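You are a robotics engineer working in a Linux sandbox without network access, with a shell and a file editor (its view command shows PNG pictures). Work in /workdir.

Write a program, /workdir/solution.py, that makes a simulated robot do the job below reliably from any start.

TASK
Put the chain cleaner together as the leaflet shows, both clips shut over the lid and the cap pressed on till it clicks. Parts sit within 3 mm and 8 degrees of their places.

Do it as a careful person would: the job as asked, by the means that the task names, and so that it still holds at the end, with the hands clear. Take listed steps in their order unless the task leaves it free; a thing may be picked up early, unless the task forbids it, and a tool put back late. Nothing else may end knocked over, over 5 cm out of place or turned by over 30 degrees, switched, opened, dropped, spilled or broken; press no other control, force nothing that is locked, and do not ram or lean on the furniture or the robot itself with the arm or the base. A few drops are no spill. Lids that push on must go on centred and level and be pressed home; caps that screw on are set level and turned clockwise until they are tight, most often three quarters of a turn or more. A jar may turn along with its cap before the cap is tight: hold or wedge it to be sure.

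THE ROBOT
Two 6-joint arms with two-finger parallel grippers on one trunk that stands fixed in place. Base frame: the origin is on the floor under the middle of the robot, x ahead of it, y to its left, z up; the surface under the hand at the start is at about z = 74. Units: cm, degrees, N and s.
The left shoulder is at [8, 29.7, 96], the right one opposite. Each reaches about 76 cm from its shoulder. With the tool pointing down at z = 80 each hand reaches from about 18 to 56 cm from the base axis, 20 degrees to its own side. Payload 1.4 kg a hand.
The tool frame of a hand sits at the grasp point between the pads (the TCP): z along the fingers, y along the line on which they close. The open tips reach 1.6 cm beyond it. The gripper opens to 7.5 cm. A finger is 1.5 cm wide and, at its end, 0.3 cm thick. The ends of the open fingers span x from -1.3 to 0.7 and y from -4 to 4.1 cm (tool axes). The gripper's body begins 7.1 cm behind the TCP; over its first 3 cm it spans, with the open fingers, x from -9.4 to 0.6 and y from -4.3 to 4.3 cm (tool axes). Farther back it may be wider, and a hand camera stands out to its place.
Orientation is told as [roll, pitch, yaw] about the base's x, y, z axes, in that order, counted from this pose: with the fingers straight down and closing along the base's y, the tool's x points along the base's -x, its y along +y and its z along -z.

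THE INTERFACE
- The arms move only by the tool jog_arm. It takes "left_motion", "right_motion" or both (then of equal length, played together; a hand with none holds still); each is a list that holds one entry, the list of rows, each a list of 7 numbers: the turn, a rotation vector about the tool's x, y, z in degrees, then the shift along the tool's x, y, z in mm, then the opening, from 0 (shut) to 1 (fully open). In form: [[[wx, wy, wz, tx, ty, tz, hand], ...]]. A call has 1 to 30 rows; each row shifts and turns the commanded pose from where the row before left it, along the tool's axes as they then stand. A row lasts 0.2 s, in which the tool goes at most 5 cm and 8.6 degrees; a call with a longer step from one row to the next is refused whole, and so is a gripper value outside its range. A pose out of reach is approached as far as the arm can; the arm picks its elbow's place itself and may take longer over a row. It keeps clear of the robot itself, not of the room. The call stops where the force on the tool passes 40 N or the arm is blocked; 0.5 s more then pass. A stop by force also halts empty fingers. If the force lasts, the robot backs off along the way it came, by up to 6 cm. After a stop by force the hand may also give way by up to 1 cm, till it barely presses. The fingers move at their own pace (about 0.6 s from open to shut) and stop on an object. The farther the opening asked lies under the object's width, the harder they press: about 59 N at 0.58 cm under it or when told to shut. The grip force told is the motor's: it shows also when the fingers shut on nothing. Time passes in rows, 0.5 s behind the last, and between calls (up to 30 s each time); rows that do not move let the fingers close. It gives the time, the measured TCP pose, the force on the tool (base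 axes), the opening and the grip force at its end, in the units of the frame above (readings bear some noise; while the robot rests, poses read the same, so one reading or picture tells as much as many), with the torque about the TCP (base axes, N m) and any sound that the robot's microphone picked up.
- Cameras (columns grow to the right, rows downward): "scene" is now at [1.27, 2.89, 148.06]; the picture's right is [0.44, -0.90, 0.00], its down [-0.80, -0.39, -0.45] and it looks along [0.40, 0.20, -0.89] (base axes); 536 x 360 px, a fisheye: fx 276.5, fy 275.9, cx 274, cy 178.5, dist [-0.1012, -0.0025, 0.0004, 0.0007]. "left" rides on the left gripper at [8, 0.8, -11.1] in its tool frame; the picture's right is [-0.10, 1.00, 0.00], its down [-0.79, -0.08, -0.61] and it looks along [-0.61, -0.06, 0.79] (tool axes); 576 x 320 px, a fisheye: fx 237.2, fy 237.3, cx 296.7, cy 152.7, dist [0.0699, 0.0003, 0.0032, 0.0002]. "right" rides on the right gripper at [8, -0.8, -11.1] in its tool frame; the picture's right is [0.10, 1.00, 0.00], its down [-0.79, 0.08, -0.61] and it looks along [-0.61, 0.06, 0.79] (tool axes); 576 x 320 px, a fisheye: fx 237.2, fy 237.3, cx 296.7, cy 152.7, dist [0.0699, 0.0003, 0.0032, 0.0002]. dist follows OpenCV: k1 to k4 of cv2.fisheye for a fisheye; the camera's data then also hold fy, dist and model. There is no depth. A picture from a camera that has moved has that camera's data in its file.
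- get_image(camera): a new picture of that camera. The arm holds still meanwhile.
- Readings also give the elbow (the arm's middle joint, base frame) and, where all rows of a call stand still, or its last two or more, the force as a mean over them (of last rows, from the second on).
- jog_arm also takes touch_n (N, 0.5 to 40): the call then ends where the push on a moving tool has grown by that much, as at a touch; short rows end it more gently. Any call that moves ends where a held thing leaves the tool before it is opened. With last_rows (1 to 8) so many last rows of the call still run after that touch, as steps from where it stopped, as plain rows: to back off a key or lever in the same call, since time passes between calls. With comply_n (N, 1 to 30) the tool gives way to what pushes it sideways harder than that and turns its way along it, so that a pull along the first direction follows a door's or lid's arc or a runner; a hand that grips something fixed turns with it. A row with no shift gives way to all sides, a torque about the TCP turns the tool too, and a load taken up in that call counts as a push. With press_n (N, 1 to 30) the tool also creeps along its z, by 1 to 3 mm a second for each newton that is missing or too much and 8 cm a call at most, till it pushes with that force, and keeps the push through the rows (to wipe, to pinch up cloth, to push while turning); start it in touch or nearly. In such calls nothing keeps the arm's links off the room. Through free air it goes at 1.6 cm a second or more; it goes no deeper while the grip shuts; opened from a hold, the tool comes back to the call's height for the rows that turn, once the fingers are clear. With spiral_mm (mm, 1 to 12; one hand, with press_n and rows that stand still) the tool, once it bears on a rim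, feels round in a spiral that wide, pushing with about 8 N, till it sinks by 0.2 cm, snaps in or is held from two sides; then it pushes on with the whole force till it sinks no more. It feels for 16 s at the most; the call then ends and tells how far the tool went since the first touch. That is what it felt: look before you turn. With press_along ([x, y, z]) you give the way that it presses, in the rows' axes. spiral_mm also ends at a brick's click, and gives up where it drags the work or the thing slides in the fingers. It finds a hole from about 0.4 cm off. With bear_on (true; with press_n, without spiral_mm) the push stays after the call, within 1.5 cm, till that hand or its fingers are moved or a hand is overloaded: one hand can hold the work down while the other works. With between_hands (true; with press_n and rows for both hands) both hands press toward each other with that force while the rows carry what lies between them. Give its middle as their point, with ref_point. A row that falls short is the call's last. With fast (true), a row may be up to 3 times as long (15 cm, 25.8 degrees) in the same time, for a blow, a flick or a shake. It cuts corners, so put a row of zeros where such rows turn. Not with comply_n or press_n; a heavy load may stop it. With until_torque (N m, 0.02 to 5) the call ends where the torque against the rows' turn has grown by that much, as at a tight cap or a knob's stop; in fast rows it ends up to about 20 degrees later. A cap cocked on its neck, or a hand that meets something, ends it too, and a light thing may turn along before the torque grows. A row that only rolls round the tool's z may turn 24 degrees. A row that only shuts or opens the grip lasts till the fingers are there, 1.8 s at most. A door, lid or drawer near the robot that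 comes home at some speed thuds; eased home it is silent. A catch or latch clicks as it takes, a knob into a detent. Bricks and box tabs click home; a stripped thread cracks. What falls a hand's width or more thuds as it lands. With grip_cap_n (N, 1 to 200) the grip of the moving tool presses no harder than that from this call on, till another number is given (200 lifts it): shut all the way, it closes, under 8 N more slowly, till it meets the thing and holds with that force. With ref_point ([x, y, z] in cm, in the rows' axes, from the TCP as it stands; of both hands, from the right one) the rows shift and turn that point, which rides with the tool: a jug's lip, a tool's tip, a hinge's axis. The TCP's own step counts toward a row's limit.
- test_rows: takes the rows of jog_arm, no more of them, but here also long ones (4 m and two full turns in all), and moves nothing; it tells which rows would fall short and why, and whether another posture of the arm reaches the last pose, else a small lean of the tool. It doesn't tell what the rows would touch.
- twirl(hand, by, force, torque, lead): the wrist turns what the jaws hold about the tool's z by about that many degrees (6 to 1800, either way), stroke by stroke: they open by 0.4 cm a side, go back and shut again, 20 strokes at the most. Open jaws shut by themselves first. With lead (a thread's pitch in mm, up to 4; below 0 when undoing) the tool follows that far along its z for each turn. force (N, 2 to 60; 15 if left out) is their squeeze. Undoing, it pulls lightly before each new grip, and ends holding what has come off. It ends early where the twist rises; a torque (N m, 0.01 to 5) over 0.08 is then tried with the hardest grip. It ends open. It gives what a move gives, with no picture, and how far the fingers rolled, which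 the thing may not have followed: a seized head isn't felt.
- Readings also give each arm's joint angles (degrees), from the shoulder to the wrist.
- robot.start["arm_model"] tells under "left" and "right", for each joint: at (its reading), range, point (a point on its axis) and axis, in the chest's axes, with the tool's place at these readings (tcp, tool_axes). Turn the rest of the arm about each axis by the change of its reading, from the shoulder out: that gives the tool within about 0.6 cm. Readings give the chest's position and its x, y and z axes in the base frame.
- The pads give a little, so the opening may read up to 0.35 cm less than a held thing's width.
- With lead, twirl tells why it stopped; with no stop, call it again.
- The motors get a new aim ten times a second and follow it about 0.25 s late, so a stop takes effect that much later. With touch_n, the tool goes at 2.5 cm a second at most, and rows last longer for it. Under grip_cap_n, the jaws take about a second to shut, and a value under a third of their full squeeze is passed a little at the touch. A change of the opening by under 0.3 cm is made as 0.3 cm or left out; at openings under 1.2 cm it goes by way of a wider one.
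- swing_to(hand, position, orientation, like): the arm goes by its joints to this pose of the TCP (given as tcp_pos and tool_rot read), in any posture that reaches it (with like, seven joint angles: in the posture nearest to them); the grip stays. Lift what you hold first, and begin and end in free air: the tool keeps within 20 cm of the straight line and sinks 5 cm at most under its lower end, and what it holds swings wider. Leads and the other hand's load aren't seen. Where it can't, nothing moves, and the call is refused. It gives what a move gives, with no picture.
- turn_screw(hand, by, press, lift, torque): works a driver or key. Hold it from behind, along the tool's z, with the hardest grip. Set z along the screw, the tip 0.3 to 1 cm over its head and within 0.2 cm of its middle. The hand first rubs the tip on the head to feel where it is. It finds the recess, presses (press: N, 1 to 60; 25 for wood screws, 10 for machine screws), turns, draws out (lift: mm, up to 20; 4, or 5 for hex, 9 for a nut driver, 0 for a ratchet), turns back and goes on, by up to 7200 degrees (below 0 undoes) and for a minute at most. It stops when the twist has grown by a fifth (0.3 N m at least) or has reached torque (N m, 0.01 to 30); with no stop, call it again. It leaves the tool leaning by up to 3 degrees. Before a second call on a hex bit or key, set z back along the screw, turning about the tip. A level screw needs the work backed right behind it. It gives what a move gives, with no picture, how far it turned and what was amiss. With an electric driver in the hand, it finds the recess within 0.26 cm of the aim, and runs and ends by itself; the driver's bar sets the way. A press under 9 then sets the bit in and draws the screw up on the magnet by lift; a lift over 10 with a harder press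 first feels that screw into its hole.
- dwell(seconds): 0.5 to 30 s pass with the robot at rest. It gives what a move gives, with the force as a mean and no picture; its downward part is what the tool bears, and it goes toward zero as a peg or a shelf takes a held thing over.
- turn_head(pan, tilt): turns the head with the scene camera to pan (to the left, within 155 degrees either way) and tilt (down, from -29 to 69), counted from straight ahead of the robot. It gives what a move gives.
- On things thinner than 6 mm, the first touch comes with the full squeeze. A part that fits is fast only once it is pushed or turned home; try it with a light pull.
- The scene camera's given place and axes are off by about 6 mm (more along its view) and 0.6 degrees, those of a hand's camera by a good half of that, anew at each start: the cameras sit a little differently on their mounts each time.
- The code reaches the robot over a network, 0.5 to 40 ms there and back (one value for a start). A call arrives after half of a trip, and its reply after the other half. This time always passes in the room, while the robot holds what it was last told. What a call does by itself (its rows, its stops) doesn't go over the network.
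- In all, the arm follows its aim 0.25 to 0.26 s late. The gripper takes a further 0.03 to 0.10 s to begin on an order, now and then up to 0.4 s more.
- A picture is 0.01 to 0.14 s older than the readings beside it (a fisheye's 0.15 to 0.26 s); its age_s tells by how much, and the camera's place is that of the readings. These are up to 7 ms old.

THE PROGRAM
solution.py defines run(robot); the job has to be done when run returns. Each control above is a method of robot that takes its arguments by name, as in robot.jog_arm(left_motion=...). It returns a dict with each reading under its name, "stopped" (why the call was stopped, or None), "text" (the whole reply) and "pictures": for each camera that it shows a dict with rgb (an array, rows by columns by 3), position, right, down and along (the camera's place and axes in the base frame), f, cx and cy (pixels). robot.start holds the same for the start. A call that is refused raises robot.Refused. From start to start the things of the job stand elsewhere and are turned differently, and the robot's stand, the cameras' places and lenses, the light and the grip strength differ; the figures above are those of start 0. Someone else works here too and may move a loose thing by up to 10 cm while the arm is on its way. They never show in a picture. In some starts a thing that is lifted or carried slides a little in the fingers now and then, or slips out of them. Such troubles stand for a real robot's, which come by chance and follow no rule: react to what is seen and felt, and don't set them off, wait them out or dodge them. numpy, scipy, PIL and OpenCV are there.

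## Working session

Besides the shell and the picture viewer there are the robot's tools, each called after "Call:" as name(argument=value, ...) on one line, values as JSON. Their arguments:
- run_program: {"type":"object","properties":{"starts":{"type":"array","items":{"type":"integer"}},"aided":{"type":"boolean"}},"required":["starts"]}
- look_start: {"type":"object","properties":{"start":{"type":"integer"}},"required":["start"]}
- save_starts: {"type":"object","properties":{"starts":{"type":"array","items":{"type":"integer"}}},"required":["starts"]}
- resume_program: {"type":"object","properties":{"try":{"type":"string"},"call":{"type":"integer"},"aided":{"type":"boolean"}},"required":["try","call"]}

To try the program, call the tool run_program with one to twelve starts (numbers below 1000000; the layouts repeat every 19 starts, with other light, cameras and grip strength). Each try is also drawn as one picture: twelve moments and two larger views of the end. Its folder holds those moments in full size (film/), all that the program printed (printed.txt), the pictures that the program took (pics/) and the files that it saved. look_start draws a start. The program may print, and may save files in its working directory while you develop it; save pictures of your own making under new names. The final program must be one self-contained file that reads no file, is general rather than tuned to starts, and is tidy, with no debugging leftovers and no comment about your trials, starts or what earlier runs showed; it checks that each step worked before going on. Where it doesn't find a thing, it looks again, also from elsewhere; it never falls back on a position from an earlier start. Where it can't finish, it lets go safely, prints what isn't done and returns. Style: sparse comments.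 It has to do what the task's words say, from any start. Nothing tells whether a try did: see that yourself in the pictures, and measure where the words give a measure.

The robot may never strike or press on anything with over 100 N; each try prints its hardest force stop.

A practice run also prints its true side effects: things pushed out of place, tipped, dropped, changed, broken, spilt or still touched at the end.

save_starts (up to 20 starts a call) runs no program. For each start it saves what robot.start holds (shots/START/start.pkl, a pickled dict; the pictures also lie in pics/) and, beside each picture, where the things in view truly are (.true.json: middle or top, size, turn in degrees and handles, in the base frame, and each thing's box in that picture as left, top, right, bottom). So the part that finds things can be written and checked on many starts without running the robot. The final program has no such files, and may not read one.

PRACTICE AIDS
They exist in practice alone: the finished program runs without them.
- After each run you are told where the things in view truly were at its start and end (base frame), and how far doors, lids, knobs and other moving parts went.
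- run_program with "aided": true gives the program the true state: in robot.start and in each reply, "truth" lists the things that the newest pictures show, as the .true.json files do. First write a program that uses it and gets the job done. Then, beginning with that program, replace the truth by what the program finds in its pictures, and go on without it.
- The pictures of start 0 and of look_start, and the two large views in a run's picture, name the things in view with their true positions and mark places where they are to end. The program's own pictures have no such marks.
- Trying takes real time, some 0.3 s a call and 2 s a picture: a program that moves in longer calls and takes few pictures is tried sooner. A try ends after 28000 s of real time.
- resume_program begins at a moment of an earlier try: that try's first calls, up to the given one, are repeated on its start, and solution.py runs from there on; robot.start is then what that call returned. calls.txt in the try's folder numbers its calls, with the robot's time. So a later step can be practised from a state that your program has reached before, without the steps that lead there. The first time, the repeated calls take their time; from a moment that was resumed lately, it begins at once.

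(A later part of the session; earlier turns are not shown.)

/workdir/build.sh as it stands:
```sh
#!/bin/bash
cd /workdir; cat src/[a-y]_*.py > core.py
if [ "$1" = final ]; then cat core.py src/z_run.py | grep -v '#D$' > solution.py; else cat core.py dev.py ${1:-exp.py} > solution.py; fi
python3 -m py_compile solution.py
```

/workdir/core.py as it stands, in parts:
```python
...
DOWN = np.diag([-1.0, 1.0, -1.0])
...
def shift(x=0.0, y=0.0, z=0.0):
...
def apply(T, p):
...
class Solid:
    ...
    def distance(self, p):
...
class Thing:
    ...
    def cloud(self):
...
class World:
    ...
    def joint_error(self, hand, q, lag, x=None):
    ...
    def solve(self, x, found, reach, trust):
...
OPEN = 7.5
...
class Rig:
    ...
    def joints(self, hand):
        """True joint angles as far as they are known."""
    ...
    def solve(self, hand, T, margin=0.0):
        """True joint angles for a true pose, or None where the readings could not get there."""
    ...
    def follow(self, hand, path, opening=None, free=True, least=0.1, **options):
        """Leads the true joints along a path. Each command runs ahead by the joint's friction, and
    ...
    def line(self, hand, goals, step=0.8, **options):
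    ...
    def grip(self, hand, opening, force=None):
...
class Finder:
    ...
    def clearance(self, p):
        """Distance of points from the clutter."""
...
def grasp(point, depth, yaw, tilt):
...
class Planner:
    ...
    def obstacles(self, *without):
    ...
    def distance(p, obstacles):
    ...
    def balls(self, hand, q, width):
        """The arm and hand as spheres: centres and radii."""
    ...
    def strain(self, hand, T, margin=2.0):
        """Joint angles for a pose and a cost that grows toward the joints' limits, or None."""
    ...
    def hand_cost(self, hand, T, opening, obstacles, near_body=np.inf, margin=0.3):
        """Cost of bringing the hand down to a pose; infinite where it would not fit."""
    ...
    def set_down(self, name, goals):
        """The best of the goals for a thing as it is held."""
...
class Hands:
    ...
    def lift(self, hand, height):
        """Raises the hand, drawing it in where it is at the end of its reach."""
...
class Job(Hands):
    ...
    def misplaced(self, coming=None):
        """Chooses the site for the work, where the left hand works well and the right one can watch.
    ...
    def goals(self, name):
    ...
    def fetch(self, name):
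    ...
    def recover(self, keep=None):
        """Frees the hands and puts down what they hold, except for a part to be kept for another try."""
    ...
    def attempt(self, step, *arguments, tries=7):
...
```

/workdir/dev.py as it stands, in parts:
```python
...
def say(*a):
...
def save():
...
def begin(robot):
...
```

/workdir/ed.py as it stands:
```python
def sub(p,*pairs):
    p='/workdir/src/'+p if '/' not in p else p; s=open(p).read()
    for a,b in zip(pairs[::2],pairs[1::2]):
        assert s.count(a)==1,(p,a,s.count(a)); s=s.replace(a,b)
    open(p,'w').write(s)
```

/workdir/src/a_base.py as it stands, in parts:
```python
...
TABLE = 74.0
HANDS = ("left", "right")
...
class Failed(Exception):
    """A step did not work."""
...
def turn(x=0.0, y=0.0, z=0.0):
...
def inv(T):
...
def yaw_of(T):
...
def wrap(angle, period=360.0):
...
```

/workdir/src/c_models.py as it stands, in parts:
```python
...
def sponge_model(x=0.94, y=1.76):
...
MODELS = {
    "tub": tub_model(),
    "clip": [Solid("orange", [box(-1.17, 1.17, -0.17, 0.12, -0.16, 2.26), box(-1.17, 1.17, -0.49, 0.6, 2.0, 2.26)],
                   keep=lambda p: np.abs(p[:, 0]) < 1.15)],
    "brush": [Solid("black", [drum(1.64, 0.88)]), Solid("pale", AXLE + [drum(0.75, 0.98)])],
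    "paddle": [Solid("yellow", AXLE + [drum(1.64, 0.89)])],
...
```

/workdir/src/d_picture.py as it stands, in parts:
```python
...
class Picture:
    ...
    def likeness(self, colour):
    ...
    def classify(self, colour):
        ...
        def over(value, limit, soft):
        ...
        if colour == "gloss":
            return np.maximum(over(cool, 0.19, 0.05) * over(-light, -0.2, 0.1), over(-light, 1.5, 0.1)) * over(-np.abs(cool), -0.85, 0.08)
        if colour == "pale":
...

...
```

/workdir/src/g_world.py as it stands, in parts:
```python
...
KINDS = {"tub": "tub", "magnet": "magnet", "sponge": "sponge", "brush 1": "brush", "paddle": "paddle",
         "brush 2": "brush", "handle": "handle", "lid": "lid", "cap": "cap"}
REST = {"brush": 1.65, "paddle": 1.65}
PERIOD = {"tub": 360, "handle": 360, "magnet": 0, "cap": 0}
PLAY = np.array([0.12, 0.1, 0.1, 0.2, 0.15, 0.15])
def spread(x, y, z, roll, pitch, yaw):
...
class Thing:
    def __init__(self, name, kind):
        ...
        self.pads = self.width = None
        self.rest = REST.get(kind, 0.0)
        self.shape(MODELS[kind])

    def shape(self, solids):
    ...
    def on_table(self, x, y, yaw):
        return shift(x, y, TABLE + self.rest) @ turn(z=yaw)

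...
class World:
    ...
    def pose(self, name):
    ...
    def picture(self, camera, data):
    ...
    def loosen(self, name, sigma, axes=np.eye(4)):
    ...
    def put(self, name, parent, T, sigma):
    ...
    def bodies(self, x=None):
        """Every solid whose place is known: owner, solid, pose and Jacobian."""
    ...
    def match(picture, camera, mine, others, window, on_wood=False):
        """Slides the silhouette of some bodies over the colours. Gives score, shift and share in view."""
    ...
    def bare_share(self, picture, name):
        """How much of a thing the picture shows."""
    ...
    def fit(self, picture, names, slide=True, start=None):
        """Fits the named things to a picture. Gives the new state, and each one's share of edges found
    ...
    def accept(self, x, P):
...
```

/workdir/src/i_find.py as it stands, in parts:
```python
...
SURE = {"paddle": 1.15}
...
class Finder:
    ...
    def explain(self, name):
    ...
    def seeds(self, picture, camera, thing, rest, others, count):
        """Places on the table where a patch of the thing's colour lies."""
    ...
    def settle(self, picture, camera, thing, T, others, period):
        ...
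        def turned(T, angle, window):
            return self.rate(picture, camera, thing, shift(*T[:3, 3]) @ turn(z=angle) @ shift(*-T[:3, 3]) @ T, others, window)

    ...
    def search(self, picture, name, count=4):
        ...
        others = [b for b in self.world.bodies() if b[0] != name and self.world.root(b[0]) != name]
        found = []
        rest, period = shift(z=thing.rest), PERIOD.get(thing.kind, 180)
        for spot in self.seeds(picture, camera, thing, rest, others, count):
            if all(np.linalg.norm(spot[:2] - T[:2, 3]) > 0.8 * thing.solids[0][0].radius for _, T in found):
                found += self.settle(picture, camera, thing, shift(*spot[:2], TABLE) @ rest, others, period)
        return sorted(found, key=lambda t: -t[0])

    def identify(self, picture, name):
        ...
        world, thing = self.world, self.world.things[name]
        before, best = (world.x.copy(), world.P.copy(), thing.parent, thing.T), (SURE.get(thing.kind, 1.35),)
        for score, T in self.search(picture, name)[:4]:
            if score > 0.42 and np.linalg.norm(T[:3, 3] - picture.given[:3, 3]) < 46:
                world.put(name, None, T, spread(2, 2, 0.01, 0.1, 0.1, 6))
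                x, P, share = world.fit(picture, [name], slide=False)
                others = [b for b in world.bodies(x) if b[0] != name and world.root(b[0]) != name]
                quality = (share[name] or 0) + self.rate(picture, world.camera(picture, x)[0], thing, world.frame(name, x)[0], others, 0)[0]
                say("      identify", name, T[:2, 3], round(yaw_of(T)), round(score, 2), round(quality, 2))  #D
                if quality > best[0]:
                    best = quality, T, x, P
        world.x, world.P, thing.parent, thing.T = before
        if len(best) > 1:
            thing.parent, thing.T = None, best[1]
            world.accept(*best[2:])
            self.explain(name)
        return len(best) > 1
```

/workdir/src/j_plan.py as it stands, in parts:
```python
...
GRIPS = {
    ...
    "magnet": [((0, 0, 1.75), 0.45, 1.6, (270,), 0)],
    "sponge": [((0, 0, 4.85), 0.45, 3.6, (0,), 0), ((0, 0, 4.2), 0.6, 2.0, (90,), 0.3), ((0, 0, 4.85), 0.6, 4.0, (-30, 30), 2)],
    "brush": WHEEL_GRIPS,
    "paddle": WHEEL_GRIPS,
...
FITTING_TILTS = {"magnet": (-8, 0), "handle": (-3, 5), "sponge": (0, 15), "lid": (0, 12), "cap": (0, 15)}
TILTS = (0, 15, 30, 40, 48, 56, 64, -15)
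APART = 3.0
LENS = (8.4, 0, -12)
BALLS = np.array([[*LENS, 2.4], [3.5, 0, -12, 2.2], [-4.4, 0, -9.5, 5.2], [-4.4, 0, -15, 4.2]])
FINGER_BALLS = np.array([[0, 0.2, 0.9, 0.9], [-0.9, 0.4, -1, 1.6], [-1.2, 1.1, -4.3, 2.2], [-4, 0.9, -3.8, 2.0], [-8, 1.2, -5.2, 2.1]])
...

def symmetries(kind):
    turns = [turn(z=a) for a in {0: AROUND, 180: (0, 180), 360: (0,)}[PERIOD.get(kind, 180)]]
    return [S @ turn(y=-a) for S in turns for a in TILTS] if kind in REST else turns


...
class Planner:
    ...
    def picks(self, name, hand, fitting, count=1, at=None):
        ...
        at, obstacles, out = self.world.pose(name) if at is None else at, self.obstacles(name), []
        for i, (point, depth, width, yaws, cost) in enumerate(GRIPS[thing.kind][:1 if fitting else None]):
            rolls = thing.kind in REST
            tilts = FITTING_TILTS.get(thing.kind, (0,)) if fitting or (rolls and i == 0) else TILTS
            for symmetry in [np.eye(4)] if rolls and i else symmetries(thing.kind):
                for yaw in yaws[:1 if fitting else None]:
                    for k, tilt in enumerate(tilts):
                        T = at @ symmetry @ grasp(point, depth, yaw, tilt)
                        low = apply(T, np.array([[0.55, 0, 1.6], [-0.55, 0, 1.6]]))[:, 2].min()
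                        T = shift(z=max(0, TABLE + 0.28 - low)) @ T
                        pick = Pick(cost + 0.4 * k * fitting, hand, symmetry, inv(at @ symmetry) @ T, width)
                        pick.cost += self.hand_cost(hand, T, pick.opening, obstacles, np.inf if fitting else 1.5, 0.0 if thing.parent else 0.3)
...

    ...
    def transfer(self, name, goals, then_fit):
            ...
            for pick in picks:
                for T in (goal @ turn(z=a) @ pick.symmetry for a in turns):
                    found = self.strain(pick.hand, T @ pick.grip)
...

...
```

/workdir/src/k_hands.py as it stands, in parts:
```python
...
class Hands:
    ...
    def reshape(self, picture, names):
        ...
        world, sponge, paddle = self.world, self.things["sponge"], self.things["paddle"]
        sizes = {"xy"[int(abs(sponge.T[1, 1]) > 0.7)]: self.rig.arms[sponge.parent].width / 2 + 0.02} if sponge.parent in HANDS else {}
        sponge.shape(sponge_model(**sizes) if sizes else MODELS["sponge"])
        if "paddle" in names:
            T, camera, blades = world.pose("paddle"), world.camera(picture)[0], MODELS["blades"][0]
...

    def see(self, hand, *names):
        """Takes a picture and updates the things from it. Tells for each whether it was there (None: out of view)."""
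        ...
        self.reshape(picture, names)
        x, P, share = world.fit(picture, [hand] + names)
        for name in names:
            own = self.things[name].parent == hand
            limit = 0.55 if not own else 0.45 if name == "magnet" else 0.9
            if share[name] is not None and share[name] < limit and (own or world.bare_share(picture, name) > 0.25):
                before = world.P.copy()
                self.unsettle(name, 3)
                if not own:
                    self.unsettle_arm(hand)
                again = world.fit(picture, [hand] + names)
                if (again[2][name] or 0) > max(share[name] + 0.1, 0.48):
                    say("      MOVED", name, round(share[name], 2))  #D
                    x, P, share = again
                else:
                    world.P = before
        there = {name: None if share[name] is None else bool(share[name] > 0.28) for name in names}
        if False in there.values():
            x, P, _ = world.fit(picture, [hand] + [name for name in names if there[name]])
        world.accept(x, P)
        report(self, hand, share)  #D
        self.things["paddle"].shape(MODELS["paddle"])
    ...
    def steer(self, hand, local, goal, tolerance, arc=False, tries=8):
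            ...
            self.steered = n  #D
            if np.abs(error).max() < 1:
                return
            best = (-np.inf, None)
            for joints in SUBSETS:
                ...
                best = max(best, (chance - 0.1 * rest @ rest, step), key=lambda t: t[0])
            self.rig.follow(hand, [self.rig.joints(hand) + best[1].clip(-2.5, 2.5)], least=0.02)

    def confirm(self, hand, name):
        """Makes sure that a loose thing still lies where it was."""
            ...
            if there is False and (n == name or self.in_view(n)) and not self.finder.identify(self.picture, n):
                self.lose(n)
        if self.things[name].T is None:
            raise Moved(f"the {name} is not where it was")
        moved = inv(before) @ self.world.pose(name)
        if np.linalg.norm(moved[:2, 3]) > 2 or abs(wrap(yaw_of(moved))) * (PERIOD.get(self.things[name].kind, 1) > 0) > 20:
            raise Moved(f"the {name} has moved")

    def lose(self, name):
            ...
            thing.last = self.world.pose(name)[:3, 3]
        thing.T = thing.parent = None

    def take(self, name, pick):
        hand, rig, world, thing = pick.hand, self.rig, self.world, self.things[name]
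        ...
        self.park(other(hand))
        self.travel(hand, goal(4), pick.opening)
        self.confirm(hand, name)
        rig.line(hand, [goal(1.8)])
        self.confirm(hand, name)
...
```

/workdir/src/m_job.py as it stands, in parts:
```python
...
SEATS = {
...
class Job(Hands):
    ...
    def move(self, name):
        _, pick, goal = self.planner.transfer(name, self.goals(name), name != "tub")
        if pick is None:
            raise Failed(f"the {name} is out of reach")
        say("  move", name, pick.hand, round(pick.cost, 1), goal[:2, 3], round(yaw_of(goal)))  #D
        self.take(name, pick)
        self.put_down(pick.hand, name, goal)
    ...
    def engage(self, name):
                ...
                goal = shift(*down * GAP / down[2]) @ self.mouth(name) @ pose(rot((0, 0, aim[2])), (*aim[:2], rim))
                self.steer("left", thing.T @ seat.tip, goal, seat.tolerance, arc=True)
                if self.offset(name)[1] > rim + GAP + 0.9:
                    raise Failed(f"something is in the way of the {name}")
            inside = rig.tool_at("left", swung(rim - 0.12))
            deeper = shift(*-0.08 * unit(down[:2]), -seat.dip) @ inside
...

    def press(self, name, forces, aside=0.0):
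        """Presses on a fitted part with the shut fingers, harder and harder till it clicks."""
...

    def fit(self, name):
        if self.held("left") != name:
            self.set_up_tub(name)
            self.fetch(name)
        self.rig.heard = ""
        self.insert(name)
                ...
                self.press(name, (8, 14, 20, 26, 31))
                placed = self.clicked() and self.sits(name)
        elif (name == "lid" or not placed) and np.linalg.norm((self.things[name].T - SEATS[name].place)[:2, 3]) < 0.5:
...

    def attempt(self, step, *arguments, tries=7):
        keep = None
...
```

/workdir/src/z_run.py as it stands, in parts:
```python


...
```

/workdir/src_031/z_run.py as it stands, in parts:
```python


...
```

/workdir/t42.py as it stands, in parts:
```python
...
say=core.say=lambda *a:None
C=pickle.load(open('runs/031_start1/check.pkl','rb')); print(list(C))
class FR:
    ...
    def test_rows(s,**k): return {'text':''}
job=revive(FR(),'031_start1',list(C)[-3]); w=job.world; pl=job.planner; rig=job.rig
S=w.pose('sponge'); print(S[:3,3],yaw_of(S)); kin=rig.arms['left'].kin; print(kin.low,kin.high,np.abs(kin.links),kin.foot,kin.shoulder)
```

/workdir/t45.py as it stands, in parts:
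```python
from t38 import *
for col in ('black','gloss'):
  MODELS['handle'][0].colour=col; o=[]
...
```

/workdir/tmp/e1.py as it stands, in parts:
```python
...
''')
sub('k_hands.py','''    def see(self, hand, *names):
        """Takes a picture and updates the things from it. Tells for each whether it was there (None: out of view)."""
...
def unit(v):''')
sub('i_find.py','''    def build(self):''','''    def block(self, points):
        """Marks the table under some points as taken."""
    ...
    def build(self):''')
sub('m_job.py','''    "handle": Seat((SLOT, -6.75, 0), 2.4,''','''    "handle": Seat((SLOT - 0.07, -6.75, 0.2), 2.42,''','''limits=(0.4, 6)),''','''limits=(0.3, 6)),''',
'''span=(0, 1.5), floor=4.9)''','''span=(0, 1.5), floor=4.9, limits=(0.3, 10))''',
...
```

```bash
cd /workdir && export OMP_NUM_THREADS=1 OPENBLAS_NUM_THREADS=1 && python3 - <<'E'
from ed import sub
sub('d_picture.py','''            return np.maximum(over(cool, 0.19, 0.05) * over(-light, -0.2, 0.1), over(-light, 1.5, 0.1)) * over(-np.abs(cool), -0.85, 0.08)''',
'''            return 0.55 * self.likeness("black") + 0.45 * neutral * over(-light, -0.1, 0.1)''')
sub('/workdir/t45.py',"('black','gloss')","('gloss',)")
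E
./build.sh; python3 t44.py; python3 t45.py
```

```text
[0.866 0.79 ] [0.45 0.54 0.57 0.64 0.64 0.64 0.65 0.65 0.65 0.66 0.66 0.67] [1.18 1.25 1.27 1.29 1.31 1.34 1.36 1.37 1.39 1.39 1.39 1.4 ]
4/35:0.72+0.72 4/37:0.65+0.71 4/39:0.64+0.63 4/41:0.57+0.72 4/43:0.64+0.90 7/41:0.54+0.64 7/62:0.91+0.81 7/66:0.94+0.83 7/86:0.86+0.83 7/102:0.64+0.78 7/109:0.74+0.77 1/36:0.96+0.80 1/95:0.79+0.70 1/106:0.81+0.70 1/109:0.81+0.66 1/116:0.69+0.65 1/126:0.73+0.67
gloss 0:0/9(0.68) 1:0/11(0.75) 2:0/10(0.80) 3:0/9(0.80) 4:0/8(0.77) 5:0/9(0.74) 6:0/10(0.74) 7:1/8(0.74) 8:0/7(0.74) 9:0/10(0.79) 10:0/11(0.77) 11:0/8(0.76) 12:0/6(0.75) 13:0/11(0.79) 14:1/8(0.64) 15:0/10(0.73) 16:0/9(0.79) 17:0/8(0.73) 18:0/11(0.80)
4/35:1.45|1.09 7/62:1.73|1.30 7/102:1.46|1.20 5/132:1.82|1.44 5/163:1.47|1.19 5/202:1.20|1.23 5/218:1.79|1.44 5/227:1.79|1.44 5/236:1.79|1.49 5/243:1.79|1.39 5/255:1.80|1.44 5/269:0.00|0.00 8/56:0.00|0.00 8/68:1.82|1.43 8/83:0.00|0.00 8/159:0.00|0.78 8/188:1.72|1.57 8/198:1.72|1.55 8/207:1.73|1.55 8/215:1.73|1.56 8/225:1.72|1.57 8/234:1.72|1.55 8/242:1.73|1.56 8/251:1.71|1.58 10/100:1.57|1.18 10/127:0.00|0.00 10/156:1.75|1.33 10/171:1.81|1.29 10/180:1.74|1.28 10/249:1.74|1.33 10/270:1.79|1.45 10/283:1.77|1.54 1/106:1.52|1.25 1/126:1.40|1.26
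```

```bash
cd /workdir && export OMP_NUM_THREADS=1 OPENBLAS_NUM_THREADS=1 && sed -i "s/031_start1/035_start1/g; s/list(C)\[-3\]/list(C)[-1]/" t42.py && cp t42.py t42b.py && cat >> t42b.py <<'E'
ob=pl.obstacles('sponge')
for pt,dep in (((0,0,4.85),.6),((0,0,5.0),.4)):
 for yaw in (-24,-30,-36,-42,-48):
  for tilt in (56,60,64,68):
    T=S@grasp(pt,dep,yaw,tilt); f=pl.strain('left',T); op=5.7
    if f is None: continue
    tips = np.concatenate([apply(T @ shift(y=s * op / 2), cloud) for s, cloud in zip((1, -1), pl.fingers)])
    c,r=(np.delete(v, np.s_[4:14], 0) for v in pl.balls('left', f[0], op))
    print(pt,yaw,tilt,f[0].round(),rig.solve('left',shift(z=4)@T) is not None,np.round([pl.distance(tips,ob).min(),(np.minimum(pl.distance(c,ob),c[:,2]-74)-r).min(),job.finder.clearance(tips).min(),(job.finder.clearance(c)-r).min(),pl.hand_cost('left',T,op,ob)],1))
print(w.joint_error('left',f[0],np.zeros(6)))
E
python3 t42b.py
```

```text
[0, 37, 39]
[77.679 20.362 74.   ] 50.12593445675215
[-148.  -88.    2.  -88.    2. -118.] [173. 118. 175.  88. 178. 118.] [26.402 25.228  7.391] [ 6. 30.] [ 1.999 96.   ]
(0, 0, 4.85) -30 68 [ 14.  87.  29.   1. 121.  15.] True [ 8.4 -0.5 -1.2  1.1  inf]
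(0, 0, 4.85) -36 64 [ 13.  85.  29.   5. 114.  13.] True [ 8.4  0.6 -1.8  0.3  7.7]
(0, 0, 4.85) -36 68 [ 13.  82.  40.  -6. 115.  11.] True [ 8.2 -0.5 -1.8  0.4  inf]
(0, 0, 4.85) -42 64 [ 11.  81.  37.  -1. 107.   9.] True [ 8.3  0.6 -2.4 -0.5  7.9]
(0, 0, 4.85) -42 68 [ 12.  79.  46. -11. 108.   8.] True [ 8.2 -0.5 -2.4 -0.4  inf]
(0, 0, 4.85) -48 60 [ 10.  83.  30.   8. 100.   6.] True [ 8.5  1.7 -2.5 -1.2  7.2]
(0, 0, 4.85) -48 64 [ 10.  79.  42.  -4. 101.   6.] True [ 8.4  0.6 -2.7 -1.3  inf]
(0, 0, 4.85) -48 68 [ 10.  77.  49. -13. 101.   5.] True [ 8.2 -0.5 -2.8 -1.2  inf]
(0, 0, 5.0) -30 68 [ 14.  85.  31.   0. 121.  15.] True [ 8.2 -0.2 -1.1  1.2  inf]
(0, 0, 5.0) -36 64 [ 13.  84.  31.   4. 114.  13.] True [ 8.3  0.8 -1.7  0.3  7.2]
(0, 0, 5.0) -36 68 [ 13.  80.  41.  -7. 115.  11.] True [ 8.1 -0.2 -1.7  0.5  inf]
(0, 0, 5.0) -42 64 [ 11.  80.  39.  -1. 107.   9.] True [ 8.2  0.8 -2.3 -0.4  7.5]
(0, 0, 5.0) -42 68 [ 12.  78.  47. -11. 108.   8.] True [ 8.  -0.2 -2.3 -0.3  inf]
(0, 0, 5.0) -48 60 [ 10.  82.  32.   7. 100.   6.] True [ 8.4  1.9 -2.6 -1.2  inf]
(0, 0, 5.0) -48 64 [ 10.  78.  43.  -4. 101.   6.] True [ 8.2  0.8 -2.7 -1.2  inf]
(0, 0, 5.0) -48 68 [ 10.  76.  50. -14. 101.   5.] True [ 8.1 -0.2 -2.9 -1.2  inf]
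[-0.563  0.401 -0.814  0.575 -1.581 -0.987]
```

```bash
cd /workdir && for f in runs/0[23]*/log.txt; do grep -v "stops so far" $f | awk -v f=$f '/took/ {t=$2 $3 " w" $(NF-1); h=0} /^      \[[0-9]+\]/ {last=$0} /took/ {split(last,a,/[][]/); tc=a[2]} /HOP|DOWN/ {h++} /\] jog_arm.*held thing left/ {print f, t, "took at", tc, "hops", h, $1, $6}'; done | sed 's/runs.//; s/.log.txt//'; echo; for r in 027 028 031; do for f in runs/${r}_*/log.txt; do echo -n "$(grep -c took $f) "; done; echo; done; grep -v "stops so far" runs/031_start14/log.txt | grep -n "sponge" | head -20 | cut -c1-150
```

```text
027_start3 handlewidth w2.1 took at 466 hops 8 [535] 1
028_start4 lidwidth w1.25 took at 448 hops 0 [457] 9
028_start5 spongewidth w2.52 took at 280 hops 5 [313] 2
028_start5 lidwidth w4.92 took at 778 hops 0 [792] 1
028_start6 tubwidth w4.38 took at 79 hops 0 [84] 5
028_start6 magnetwidth w1.46 took at 125 hops 3 [169] 1
028_start7 spongewidth w2.18 took at 193 hops 4 [231] 1
028_start8 lidwidth w4.91 took at 673 hops 0 [686] 3
033_start5  took at  hops  [48] 1
033_start5  took at  hops  [68] 5

15 12 13 3 
2 18 16 11 6 5 23 19 10 19 20 15 
12 2 14 13 4 11 16 15 12 9 12 14 
11:      identify sponge [29.8 20.4] 23 0.74 1.6
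95:STEP fit ('sponge',) 0
97:      [150] l sponge 0.92 tub 0.86 err [-12.6  -3.5  -0. ] 0.0
98:      [152] l sponge 0.97 tub 0.84 err [-12.6  -3.6  -0. ] 0.2
99:      [155] l sponge 0.84 tub 0.86 err [-12.4  -3.4  -0. ] 0.2
100:    took sponge width 2.36 8.3
101:      [158] l sponge 0.80 err [-12.8  -3.2  -0.2] 0.3
102:      [160] l sponge 0.79 err [-12.7  -4.   -1.1] 0.2
104:      MOVED sponge 0.66
105:      [162] l sponge 0.87 tub 0.77 rel.err [ 1.4 -0.6 -1.4] 0.5 true [-2.2  2.2 75.5] y-1 t3
107:      [169] l sponge 0.94 tub 0.77 rel.err [ 1.7 -0.6 -1.9] 0.5 true [-2.2  2.2 75.5] y-1 t3
108:      [170] r sponge 0.86 tub 0.71 rel.err [ 0.7 -0.4 -0.1] 0.5 true [-2.2  2.2 75.5] y-1 t3
109:      MOVED sponge 0.78
110:      [172] l sponge 0.93 tub 0.73 rel.err [ 0.  -0.5  0.8] -0.0 true [-1.   0.3 48.5] y0 t3
111:      [173] r sponge 0.91 tub 0.74 rel.err [ 0.5 -0.4 -0.1] -0.0 true [-1.   0.3 48.5] y0 t3
112:      [175] l sponge 0.92 tub 0.73 rel.err [-0.   0.3 -1.3] 0.0 true [ 1.1 -0.4 44.5] y0 t2
113:      [176] r sponge 0.91 tub 0.75 rel.err [-0.   0.4 -1.5] 0.2 true [ 1.1 -0.4 44.5] y0 t2
114:      MOVED sponge 0.21
115:      [185] l sponge 0.93 tub 0.76 rel.err [ 0.5 -0.1 -0.8] 0.2 true [-2.9  0.1 42.5] y0 t10
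116:      [186] r sponge 0.87 tub 0.71 rel.err [ 0.7 -0.2 -1.4] 0.2 true [-2.9  0.1 42.5] y0 t10
```

```bash
cd /workdir && grep -v "stops so far" runs/031_start14/log.txt | sed -n 114,150p | cut -c1-140; grep -v "stops so far" runs/028_start5/log.txt | awk '/\[29[0-9]\]/,/\[313\]/' | grep -v "\] r " | cut -c1-130 | tail -22; grep -h "took sponge" runs/03[13]*/log.txt | awk '{printf "%s/%s ", $4,$5}'
```

```text
      MOVED sponge 0.21
      [185] l sponge 0.93 tub 0.76 rel.err [ 0.5 -0.1 -0.8] 0.2 true [-2.9  0.1 42.5] y0 t10
      [186] r sponge 0.87 tub 0.71 rel.err [ 0.7 -0.2 -1.4] 0.2 true [-2.9  0.1 42.5] y0 t10
    HOP sponge 0 7 [0. 0. 0.] [3.1 0.2 0.9] -5.5
      MOVED sponge 0.04
      [196] l sponge 0.73 tub 0.28 rel.err [20.3 -0.5 -4.6] 0.8 true [-12.    0.2  32.5] y0 t45
      MOVED tub 0.2
      [197] r sponge 0.13 tub 0.78 rel.err [-5.  -3.  -4.6] 0.5 true [-12.    0.2  32.5] y0 t45
    IN? -3.6
    DOWN 0 2.89 2.99 [4.7, -1.0, 1.7]
  FAILED the left hand cannot reach there
  <checkpoint 197 failed>
      [210] l sponge 0.62 err [-10.8 -13.7  -1.2] 0.2
    set down 0.01 0.7
      [216] l sponge 0.22 brush 1 0.88 cap 0.95 err [-10.6   6.   17. ] -86.3
      identify sponge [38.5 40.7] 92 0.61 0.69
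      identify sponge [38.5 43.7] 88 0.61 0.71
    LOST sponge
  FAILED the sponge is not where it was
  <checkpoint 216 failed>
STEP fit ('sponge',) 2
  <checkpoint 219 >
      [221] l paddle 0.69 brush 2 0.84 handle 0.66 cap 0.94 err [-10.6  -3.5   0.5] -2.0
      identify sponge [38.4 43.6] 90 0.62 0.77
      [235] l paddle 0.65 handle 0.94 cap 0.87 err [-10.4  -3.6   0.5] -1.8
      identify sponge [39.7 40.8] 158 0.78 0.98
      identify sponge [39.7 40.7] 90 0.78 1.2
      [237] l tub 0.96 paddle 0.83 brush 2 0.84 handle 0.81 cap 0.94 err [-10.9  -2.8  -0. ] -0.7
      identify sponge [38.3 43.1] 88 0.63 1.01
      [251] l paddle 0.83 handle 0.82 cap 0.90 err [-10.1  -3.4   0.5] -1.6
      identify sponge [39.7 40.9] 150 0.81 0.96
      identify sponge [39.7 41. ] 92 0.8 1.18
      [253] l paddle 0.76 brush 2 0.86 handle 0.72 cap 0.85 err [-10.3  -3.4   0.5] -1.5
      identify sponge [38.7 43.4] 90 0.63 0.77
   [258] jog_arm None right hand out of reach, approached as far as the arm can: row 8 (row 8: joint 4 at its end (1 is at the shoulder); sh
  FAILED the right arm stopped: out of reach
  <checkpoint 258 failed>
      [290] l sponge 0.85 tub 0.76 rel.err [ 2.3 -0.4 -3.5] -1.4 true [-4.6  2.  80.5] y2 t1
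      [293] l sponge 0.93 tub 0.75 rel.err [-0.1  0.1  0.1] -1.2 true [-2.4  1.5 37.5] y1 t1
      [296] l sponge 0.96 tub 0.74 rel.err [-0.1  0.7 -0.9] -0.8 true [-0.2  0.9 34.5] y1 t0
    HOP sponge 0 2 [-0. -0. -0.] [-1.  -0.   0.5] -6.1
      [301] l sponge 0.91 tub 0.78 rel.err [-0.9  0.1 -1.2] -0.4 true [-0.2  0.9 27.5] y1 t0
    IN? -6.3
    DOWN 0 2.62 2.52 [-3.5, 1.4, -0.9]
      [304] l sponge 0.96 tub 0.73 rel.err [-0.1  0.2 -1. ] -0.9 true [-0.2  0.9 16.5] y1 t0
    DOWN 1 1.56 1.45 [-0.2, 0.2, -0.4]
      [307] l sponge 0.93 tub 0.72 rel.err [-0.2  0.2 -1.1] -0.8 true [-0.2  0.9  8.5] y1 t0
    DOWN 2 0.77 0.63 [-1.8, 0.8, -0.6]
      [310] l sponge 0.94 tub 0.75 rel.err [-0.4  0.4 -0.5] -0.8 true [-0.2  0.9  2.5] y1 t0
    DOWN 3 0.22 0.06 [-2.6, 0.5, -1.3]
    WEDGED 3.16
   [313] jog_arm stopped in row 2 (left hand): the held thing left the tool; the commanded pose is now the measured one stopped in
2.37/10.8 2.53/7.9 2.3/9.5 2.26/11.6 2.36/10.8 2.32/10.9 2.36/8.3 1.24/9.2 2.35/8.0 2.37/8.3 2.39/8.0 2.2/10.8 2.2/10.2 2.39/7.7 2.24/10.1 2.41/8.1 2.43/7.6 2.46/8.6 2.5/8.5 2.2/10.1 2.44/8.3 2.44/10.5 2.48/8.8 4.36/13.2 2.19/11.5 2.35/7.9 
```

```bash
cd /workdir && cp -r src src_035 && sed -n 60,98p src/a_base.py && python3 - <<'E'
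from ed import sub
sub('g_world.py','''PERIOD = {''','''FALLEN = {"sponge": [shift(z=0.94) @ turn(y=90) @ shift(z=-2.69), shift(z=1.76) @ turn(x=90) @ shift(z=-2.69)],
          "magnet": [shift(z=0.79) @ turn(y=90) @ shift(z=-1.1)],
          "brush": [shift(z=1.77) @ turn(x=46), shift(z=1.77) @ turn(x=-46)]}
FALLEN["paddle"] = FALLEN["brush"]
PERIOD = {''',
'''        self.rest = REST.get(kind, 0.0)
''','''        self.rests = [shift(z=REST.get(kind, 0.0))]
''',
'''        return shift(x, y, TABLE + self.rest) @ turn(z=yaw)''','''        return shift(x, y, TABLE) @ turn(z=yaw) @ self.rests[0]''')
sub('i_find.py','''            return self.rate(picture, camera, thing, shift(*T[:3, 3]) @ turn(z=angle) @ shift(*-T[:3, 3]) @ T, others, window)''',
'''            centre = apply(T, thing.solids[0][0].centre)
            return self.rate(picture, camera, thing, shift(*centre) @ turn(z=angle) @ shift(*-centre) @ T, others, window)''',
'''        found = []
        rest, period = shift(z=thing.rest), PERIOD.get(thing.kind, 180)
        for spot in self.seeds(picture, camera, thing, rest, others, count):
            if all(np.linalg.norm(spot[:2] - T[:2, 3]) > 0.8 * thing.solids[0][0].radius for _, T in found):
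                found += self.settle(picture, camera, thing, shift(*spot[:2], TABLE) @ rest, others, period)
        return sorted(found, key=lambda t: -t[0])
''','''        solid, out = thing.solids[0][0], []
        for fallen, rest in enumerate(thing.rests):
            found, period = [], 180 if fallen else PERIOD.get(thing.kind, 180)
            for spot in self.seeds(picture, camera, thing, rest, others, count):
                if all(np.linalg.norm(spot - apply(T, solid.centre)) > 0.8 * solid.radius for _, T in found):
                    found += self.settle(picture, camera, thing, shift(*spot[:2], TABLE) @ rest, others, period)
            out += found
        return sorted(out, key=lambda t: -t[0])
''',
'''        before, best = (world.x.copy(), world.P.copy(), thing.parent, thing.T), (SURE.get(thing.kind, 1.35),)
        for score, T in self.search(picture, name)[:4]:
            if score > 0.42 and np.linalg.norm(T[:3, 3] - picture.given[:3, 3]) < 46:
                world.put(name, None, T, spread(2, 2, 0.01, 0.1, 0.1, 6))
''','''        before, fits = (world.x.copy(), world.P.copy(), thing.parent, thing.T), []
        for score, T in self.search(picture, name)[:4 * len(thing.rests)]:
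            if score > 0.42 and np.linalg.norm(T[:3, 3] - picture.given[:3, 3]) < 46:
                world.put(name, None, T, np.zeros(6))
                world.loosen(name, spread(2, 2, 0.01, 0.1, 0.1, 6), pose(T[:3, :3].T))
''',
'''                say("      identify", name, T[:2, 3], round(yaw_of(T)), round(score, 2), round(quality, 2))  #D
                if quality > best[0]:
                    best = quality, T, x, P
        world.x, world.P, thing.parent, thing.T = before
        if len(best) > 1:
            thing.parent, thing.T = None, best[1]
            world.accept(*best[2:])
            self.explain(name)
        return len(best) > 1
''','''                say("      identify", name, T[:2, 3], round(yaw_of(T)), round(score, 2), round(quality, 2), "" if T[2, 2] > 0.9 else T[2, :3])  #D
                fits.append((quality, T, x, P))
        world.x, world.P, thing.parent, thing.T = before
        if not fits:
            return False
        quality, T, x, P = max(fits, key=lambda fit: fit[0])
        rivals = [fit[0] for fit in fits if PERIOD.get(thing.kind) == 360 and fit[1][:3, 0] @ T[:3, 0] < 0]
        if quality < max([SURE.get(thing.kind, 1.35)] + [rival + 0.08 for rival in rivals]):
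            return False
        thing.parent, thing.T = None, T
        world.accept(x, P)
        self.explain(name)
        return True
''')
sub('j_plan.py','''((0, 0, 4.85), 0.6, 4.0, (-30, 30), 2)],''','''
               ((0, 0, 4.9), 0.65, 4.0, (-38, -30, 30, 38), 2)],''',
'''TILTS = (0, 15, 30, 40, 48, 56, 64, -15)
''','''TILTS = (0, 15, 30, 40, 48, 56, 64, -15)
RAISING_TILTS = (-38, -44, -50)
END_OVER_END = {"sponge": shift(z=5.37) @ turn(x=180), "magnet": shift(z=2.2) @ turn(x=180)}
''',
'''    return [S @ turn(y=-a) for S in turns for a in TILTS] if kind in REST else turns
''','''    if kind in REST:
        return [S @ turn(y=-a) for S in turns for a in TILTS]
    return turns + [END_OVER_END[kind] @ S for S in turns if lying]
''','def symmetries(kind):','def symmetries(kind, lying):',
'''        for i, (point, depth, width, yaws, cost) in enumerate(GRIPS[thing.kind][:1 if fitting else None]):
            rolls = thing.kind in REST
            tilts = FITTING_TILTS.get(thing.kind, (0,)) if fitting or (rolls and i == 0) else TILTS
            for symmetry in [np.eye(4)] if rolls and i else symmetries(thing.kind):
''','''        rolls, lying = thing.kind in REST, thing.kind in END_OVER_END and at[2, 2] < 0.5
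        for i, (point, depth, width, yaws, cost) in enumerate(GRIPS[thing.kind][:1 if fitting else None]):
            tilts = FITTING_TILTS.get(thing.kind, (0,)) if fitting or (rolls and i == 0) else RAISING_TILTS if lying else TILTS
            for symmetry in [np.eye(4)] if rolls and i else symmetries(thing.kind, lying):
''',
'''                        T = at @ symmetry @ grasp(point, depth, yaw, tilt)
''','''                        T = at @ symmetry @ grasp(point, depth, yaw, tilt)
                        if thing.parent is None and abs(T[2, 1]) > 0.2:
                            continue
''',
'''                for T in (goal @ turn(z=a) @ pick.symmetry for a in turns):''',
'''                for T in (goal @ turn(z=a) @ (pick.symmetry if thing.kind in REST else np.eye(4)) for a in turns):''')
sub('k_hands.py','''        sizes = {"xy"[int(abs(sponge.T[1, 1]) > 0.7)]: self.rig.arms[sponge.parent].width / 2 + 0.02} if sponge.parent in HANDS else {}
        sponge.shape(sponge_model(**sizes) if sizes else MODELS["sponge"])
''','''        sponge.shape(MODELS["sponge"])
        if sponge.parent in HANDS:
            across = "y" if abs(sponge.T[1, 1]) > 0.7 else "x"
            sponge.shape(sponge_model(**{across: min(1.76, self.rig.arms[sponge.parent].width / 2 + 0.02)}))
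''',
'''        x, P, share = world.fit(picture, [hand] + names)
        for name in names:
            own = self.things[name].parent == hand
            limit = 0.55 if not own else 0.45 if name == "magnet" else 0.9
            if share[name] is not None and share[name] < limit and (own or world.bare_share(picture, name) > 0.25):
                before = world.P.copy()
                self.unsettle(name, 3)
                if not own:
                    self.unsettle_arm(hand)
                again = world.fit(picture, [hand] + names)
                if (again[2][name] or 0) > max(share[name] + 0.1, 0.48):
                    say("      MOVED", name, round(share[name], 2))  #D
                    x, P, share = again
                else:
                    world.P = before
''','''        x, P, share = world.fit(picture, [hand] + names)
        for name in names:
            thing = self.things[name]
            own = thing.parent == hand
            limits = [0.55 if not own else 0.45 if name == "magnet" else 0.9] + [0.68] * (own and name in ("sponge", "handle"))
            for far, limit in enumerate(limits):
                if share[name] is not None and share[name] < limit and (own or world.bare_share(picture, name) > 0.25):
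                    before = world.P.copy(), thing.T
                    if far:
                        thing.T = self.swing_of(picture, name)
                    self.unsettle(name, 3)
                    if not own:
                        self.unsettle_arm(hand)
                    again = world.fit(picture, [hand] + names)
                    if (again[2][name] or 0) > max(share[name] + 0.1, 0.48):
                        say("      MOVED", name, round(share[name], 2), "FAR" * far)  #D
                        x, P, share = again
                    else:
                        world.P, thing.T = before
''',
'''    def see(self, hand, *names):''','''    def swing_of(self, picture, name):
        """The pose, swung about the pads, in which a held thing fits the picture best."""
        world, thing = self.world, self.things[name]
        hand, camera, others = world.pose(thing.parent), world.camera(picture)[0], [b for b in world.bodies() if b[0] != name]
        return max((thing.T @ thing.pads @ turn(y=a) @ inv(thing.pads) for a in range(-56, 57, 7)),
                   key=lambda T: world.match(picture, camera, [(None, thing.solids[0][0], hand @ T, None)], others, 3)[0])

    def see(self, hand, *names):''',
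'''        moved = inv(before) @ self.world.pose(name)
        if np.linalg.norm(moved[:2, 3]) > 2 or abs(wrap(yaw_of(moved))) * (PERIOD.get(self.things[name].kind, 1) > 0) > 20:
''','''        moved = inv(before) @ self.world.pose(name)
        if np.linalg.norm(moved[:3, 3]) > 2 or moved[2, 2] < 0.9 or PERIOD.get(self.things[name].kind, 1) and moved[0, 0] < 0.94:
''',
'''        thing.T = thing.parent = None
''','''        thing.T = thing.parent = None
        thing.rests[1:] = FALLEN.get(thing.kind, [])
''',
'''        self.travel(hand, goal(4), pick.opening)
        self.confirm(hand, name)
''','''        self.travel(hand, goal(4), pick.opening)
        self.confirm(hand, name, anew=name == "handle" and thing.parent is None)
''',
'''    def confirm(self, hand, name):''','''    def confirm(self, hand, name, anew=False):''',
'''                self.lose(n)
        if self.things[name].T is None:
''','''                self.lose(n)
        if anew:
            self.finder.identify(self.picture, name)
        if self.things[name].T is None:
''',
'''            if np.abs(error).max() < 1:
                return
            best''','''            if np.abs(error).max() < 1:
                break
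            best''',
'''            self.rig.follow(hand, [self.rig.joints(hand) + best[1].clip(-2.5, 2.5)], least=0.02)
''','''            self.rig.follow(hand, [self.rig.joints(hand) + best[1] / max(1, np.abs(best[1]).max() / 2.5)], least=0.02)
        return np.abs(self.miss(hand, local, goal, tolerance, arc)[0])
''')
sub('m_job.py','''        if pick is None:
            raise Failed(f"the {name} is out of reach")''','''        if pick is None:
            if self.things[name].parent is None:
                self.lose(name)
            raise Failed(f"the {name} is out of reach")''',
'''                self.steer("left", thing.T @ seat.tip, goal, seat.tolerance, arc=True)
                if self.offset(name)[1] > rim + GAP + 0.9:
                    raise Failed(f"something is in the way of the {name}")
''','''                if np.abs(self.miss("left", thing.T @ seat.tip, goal, seat.tolerance, False)[0][3:5]).max() > 3.5:
                    say("    ASKEW")  #D
                    self.approach(name)
                error = self.steer("left", thing.T @ seat.tip, goal, seat.tolerance, arc=True)
                if self.offset(name)[1] > rim + GAP + 0.9:
                    raise Failed(f"something is in the way of the {name}")
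            if (error * seat.tolerance)[:2].max() > 0.2:
                say("    WIDE", error)  #D
                continue
''',
'''    def fit(self, name):
        if self.held("left") != name:
''','''    def fit(self, name):
        if self.things[name].parent == "tub" and self.second_look(name):
            return
        if self.held("left") != name:
''',
'''                placed = self.clicked() and self.sits(name)''','''                placed = self.clicked()''',
'''    def press(self, name, forces, aside=0.0):''','''    def second_look(self, name):
        point, depth, _, yaws, _ = GRIPS[KINDS[name]][0]
        self.need("tub")
        self.travel("left", shift(z=5) @ self.world.pose("tub") @ SEATS[name].place @ grasp(point, depth, yaws[0], 0), OPEN)
        return self.sits(name)

    def press(self, name, forces, aside=0.0):''',
'tries=7):','tries=9):')
E
sed -i 's/(90,), 0.3), $/(90,), 0.3),/' src/j_plan.py; ./build.sh; grep -n "\.rest\b" src/*.py dev.py
```

```text
def apply(T, p):
    return p @ T[:3, :3].T + T[:3, 3]


def twist(v):
    return pose(rot(v[3:]), v[:3])


def adjoint(T):
    R, (x, y, z) = T[:3, :3], T[:3, 3]
    A = np.zeros((6, 6))
    A[:3, :3] = A[3:, 3:] = R
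    A[:3, 3:] = np.array([[0, -z, y], [z, 0, -x], [-y, x, 0]]) @ R
    return A


def yaw_of(T):
    return np.degrees(np.arctan2(-T[0, 1], T[1, 1]))


def tilt_of(T):
    return np.degrees(np.arccos(min(1.0, abs(T[2, 2]))))


def wrap(angle, period=360.0):
    return (angle + period / 2) % period - period / 2


def sigmoid(x):
    return 1 / (1 + np.exp(-np.clip(x, -30, 30)))


def sample(image, uv):
    uv = np.asarray(uv, np.float32)
    flat = uv.reshape(-1, 2)
    flat = np.pad(flat, ((0, 256 - len(flat) % 256), (0, 0))).reshape(-1, 256, 2)
    out = cv2.remap(image, flat, None, cv2.INTER_LINEAR, borderMode=cv2.BORDER_REPLICATE)
    return out.reshape(-1, *image.shape[2:])[:uv.size // 2].reshape(uv.shape[:-1] + image.shape[2:])
```

```bash
cd /workdir && cat > exp_t.py <<'E'
def topple(job, name):
    w=job.world; job.misplaced(); job.fetch(name); th=job.things[name]
    goal=job.planner.set_down(name, job.goals(name)); p=goal[:3,3]; az=np.degrees(np.arctan2(p[1]-30,p[0]-6))
    T=shift(p[0],p[1],80)@turn(z=az)@(turn(x=42) if th.kind in REST else turn(y=-52))@pose(DOWN)
    low=apply(T@th.T,th.cloud())[:,2].min(); T=shift(z=TABLE+(1.2 if th.kind in REST else .7)-low)@T
    job.travel('left',shift(z=4)@T); job.rig.line('left',[T]); job.rig.grip('left',th.width+1.0); job.lose(name); job.lift('left',5); say('TOPPLED',name)
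def back(job,name):
    job.misplaced(); job.fetch(name); say('GOT',name); job.recover(None)
def run(robot):
    job=begin(robot); t0=_time.process_time(); w0=_time.time()
    try:
        job.attempt(job.prepare, tries=3)
        for name in ('sponge','brush 1','paddle','magnet'):
            try:
                job.attempt(topple, job, name, tries=4)
                job.attempt(back, job, name, tries=2)
            except Failed as r: say('GAVE UP',name,r); job.recover(None)
        say('ALL DONE')
    except Exception: say(_tb.format_exc())
    say('cpu',round(_time.process_time()-t0),'wall',round(_time.time()-w0),'calls',job.rig.robot.n)
    save()
E
./build.sh exp_t.py
```

```text
(no output)
```

Call:
run_program(starts=[1,17], aided=true)

```text
start 1: the program ran to its end; ended at 1037 s after 539 calls; force stops 0; side effects: none; picture: runs/036_start1/film.png
truly, at the start (base frame, cm): blue cleaner tub middle [41.3, 4.5, 76.4], turned -72.0 degrees; round magnet middle [47.4, 11.3, 75.1], turned -45.0 degrees; yellow sponge middle [76.6, 20.2, 76.7], turned 49.0 degrees; brush wheel middle [38.8, 41.4, 75.6], turned 32.0 degrees; paddle wheel middle [47.9, 18.5, 75.6], turned 114.0 degrees; brush wheel middle [40.5, 27.7, 75.6], turned -17.0 degrees; clear cleaner lid middle [60.0, 9.4, 75.8], turned -47.0 degrees; black handle middle [22.6, 27.0, 75.1], turned 180.0 degrees; orange filler cap middle [46.8, -8.4, 74.6], turned -160.0 degrees; front orange clip middle [38.8, 2.8, 77.6], turned to 80.0 degrees (shut 0.0, open 80.0); back orange clip middle [46.4, 5.3, 77.6], turned to 80.0 degrees (shut 0.0, open 80.0); scrap tray middle [25.7, 41.0, 75.1], turned -45.0 degrees; new seal middle [17.1, 44.7, 74.5], turned -45.0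 degrees; leaflet middle [61.1, 41.4, 87.3], turned -42.0 degrees; worn seal middle [22.8, 50.4, 74.5], turned -45.0 degrees; twenty-one tooth sprocket middle [55.5, -21.7, 77.7], turned -62.0 degrees
truly, at the end (base frame, cm): 
truly, parts that move: front orange clip turns from 0 (shut) to 80 (open) degrees: 80 at the start, 80 to 80 on the way, 80 at the end; back orange clip turns from 0 (shut) to 80 (open) degrees: 80 at the start, 80 to 80 on the way, 80 at the end

start 17: the program ran to its end; ended at 1244 s after 579 calls; force stops 0; side effects: cc wheel on the floor; picture: runs/036_start17/film.png
truly, at the start (base frame, cm): blue cleaner tub middle [41.2, 14.0, 76.4], turned 7.0 degrees; round magnet middle [49.7, 2.4, 75.1], turned 75.0 degrees; yellow sponge middle [56.7, -11.2, 76.7], turned 18.0 degrees; brush wheel middle [40.9, 25.7, 75.6], turned 146.0 degrees; paddle wheel middle [52.0, 22.2, 75.6], turned -4.0 degrees; brush wheel middle [48.5, 36.3, 75.6], turned -94.0 degrees; clear cleaner lid middle [33.2, 1.4, 75.8], turned 12.0 degrees; black handle middle [27.3, 34.5, 75.1], turned 19.0 degrees; orange filler cap middle [57.8, 16.2, 74.6], turned -121.0 degrees; back orange clip middle [41.5, 19.2, 77.6], turned to 80.0 degrees (shut 0.0, open 80.0); twenty-one tooth sprocket middle [23.9, -14.6, 77.7], turned -107.0 degrees; sixteen tooth sprocket middle [35.1, -14.4, 77.7], turned -119.0 degrees; front orange clip middle [42.4, 11.3, 77.6], turned to 80.0 degrees (shut 0.0, open 80.0); thirteen tooth sprocket middle [44.5, -15.2, 77.7], turned -112.0 degrees; fifteen tooth sprocket middle [34.1, -24.4, 77.7], turned -83.0 degrees; nineteen tooth sprocket middle [23.5, -26.0, 77.7], turned -104.0 degrees
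truly, at the end (base frame, cm): blue cleaner tub middle [41.2, 14.0, 76.4], turned 7.0 degrees; yellow sponge middle [39.4, 43.3, 76.7], turned -150.0 degrees; paddle wheel middle [39.7, 33.2, 75.6], turned -179.0 degrees; brush wheel middle [50.5, 40.7, 75.6], turned 152.0 degrees; clear cleaner lid middle [33.2, 1.4, 75.8], turned 12.0 degrees; black handle middle [27.3, 34.5, 75.1], turned 19.0 degrees; orange filler cap middle [57.8, 16.2, 74.6], turned -121.0 degrees; scrap tray middle [47.2, 50.8, 75.1], turned -90.0 degrees; back orange clip middle [41.5, 19.2, 77.6], turned to 80.0 degrees (shut 0.0, open 80.0); blue spacer middle [22.3, -45.7, 77.1], turned -90.0 degrees; seventeen tooth sprocket middle [23.3, -36.2, 77.7], turned -68.0 degrees; blue spacer middle [28.7, -45.7, 77.1], turned -90.0 degrees; new seal middle [43.7, 59.5, 74.5], turned -90.0 degrees; worn seal middle [51.7, 59.5, 74.5], turned -90.0 degrees; blue spacer middle [35.1, -45.7, 77.1], turned -90.0 degrees; spacer board middle [28.7, -52.0, 75.7], turned -90.0 degrees
truly, parts that move: back orange clip turns from 0 (shut) to 80 (open) degrees: 80 at the start, 80 to 80 on the way, 80 at the end; front orange clip turns from 0 (shut) to 80 (open) degrees: 80 at the start, 80 to 80 on the way, 80 at the end
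```

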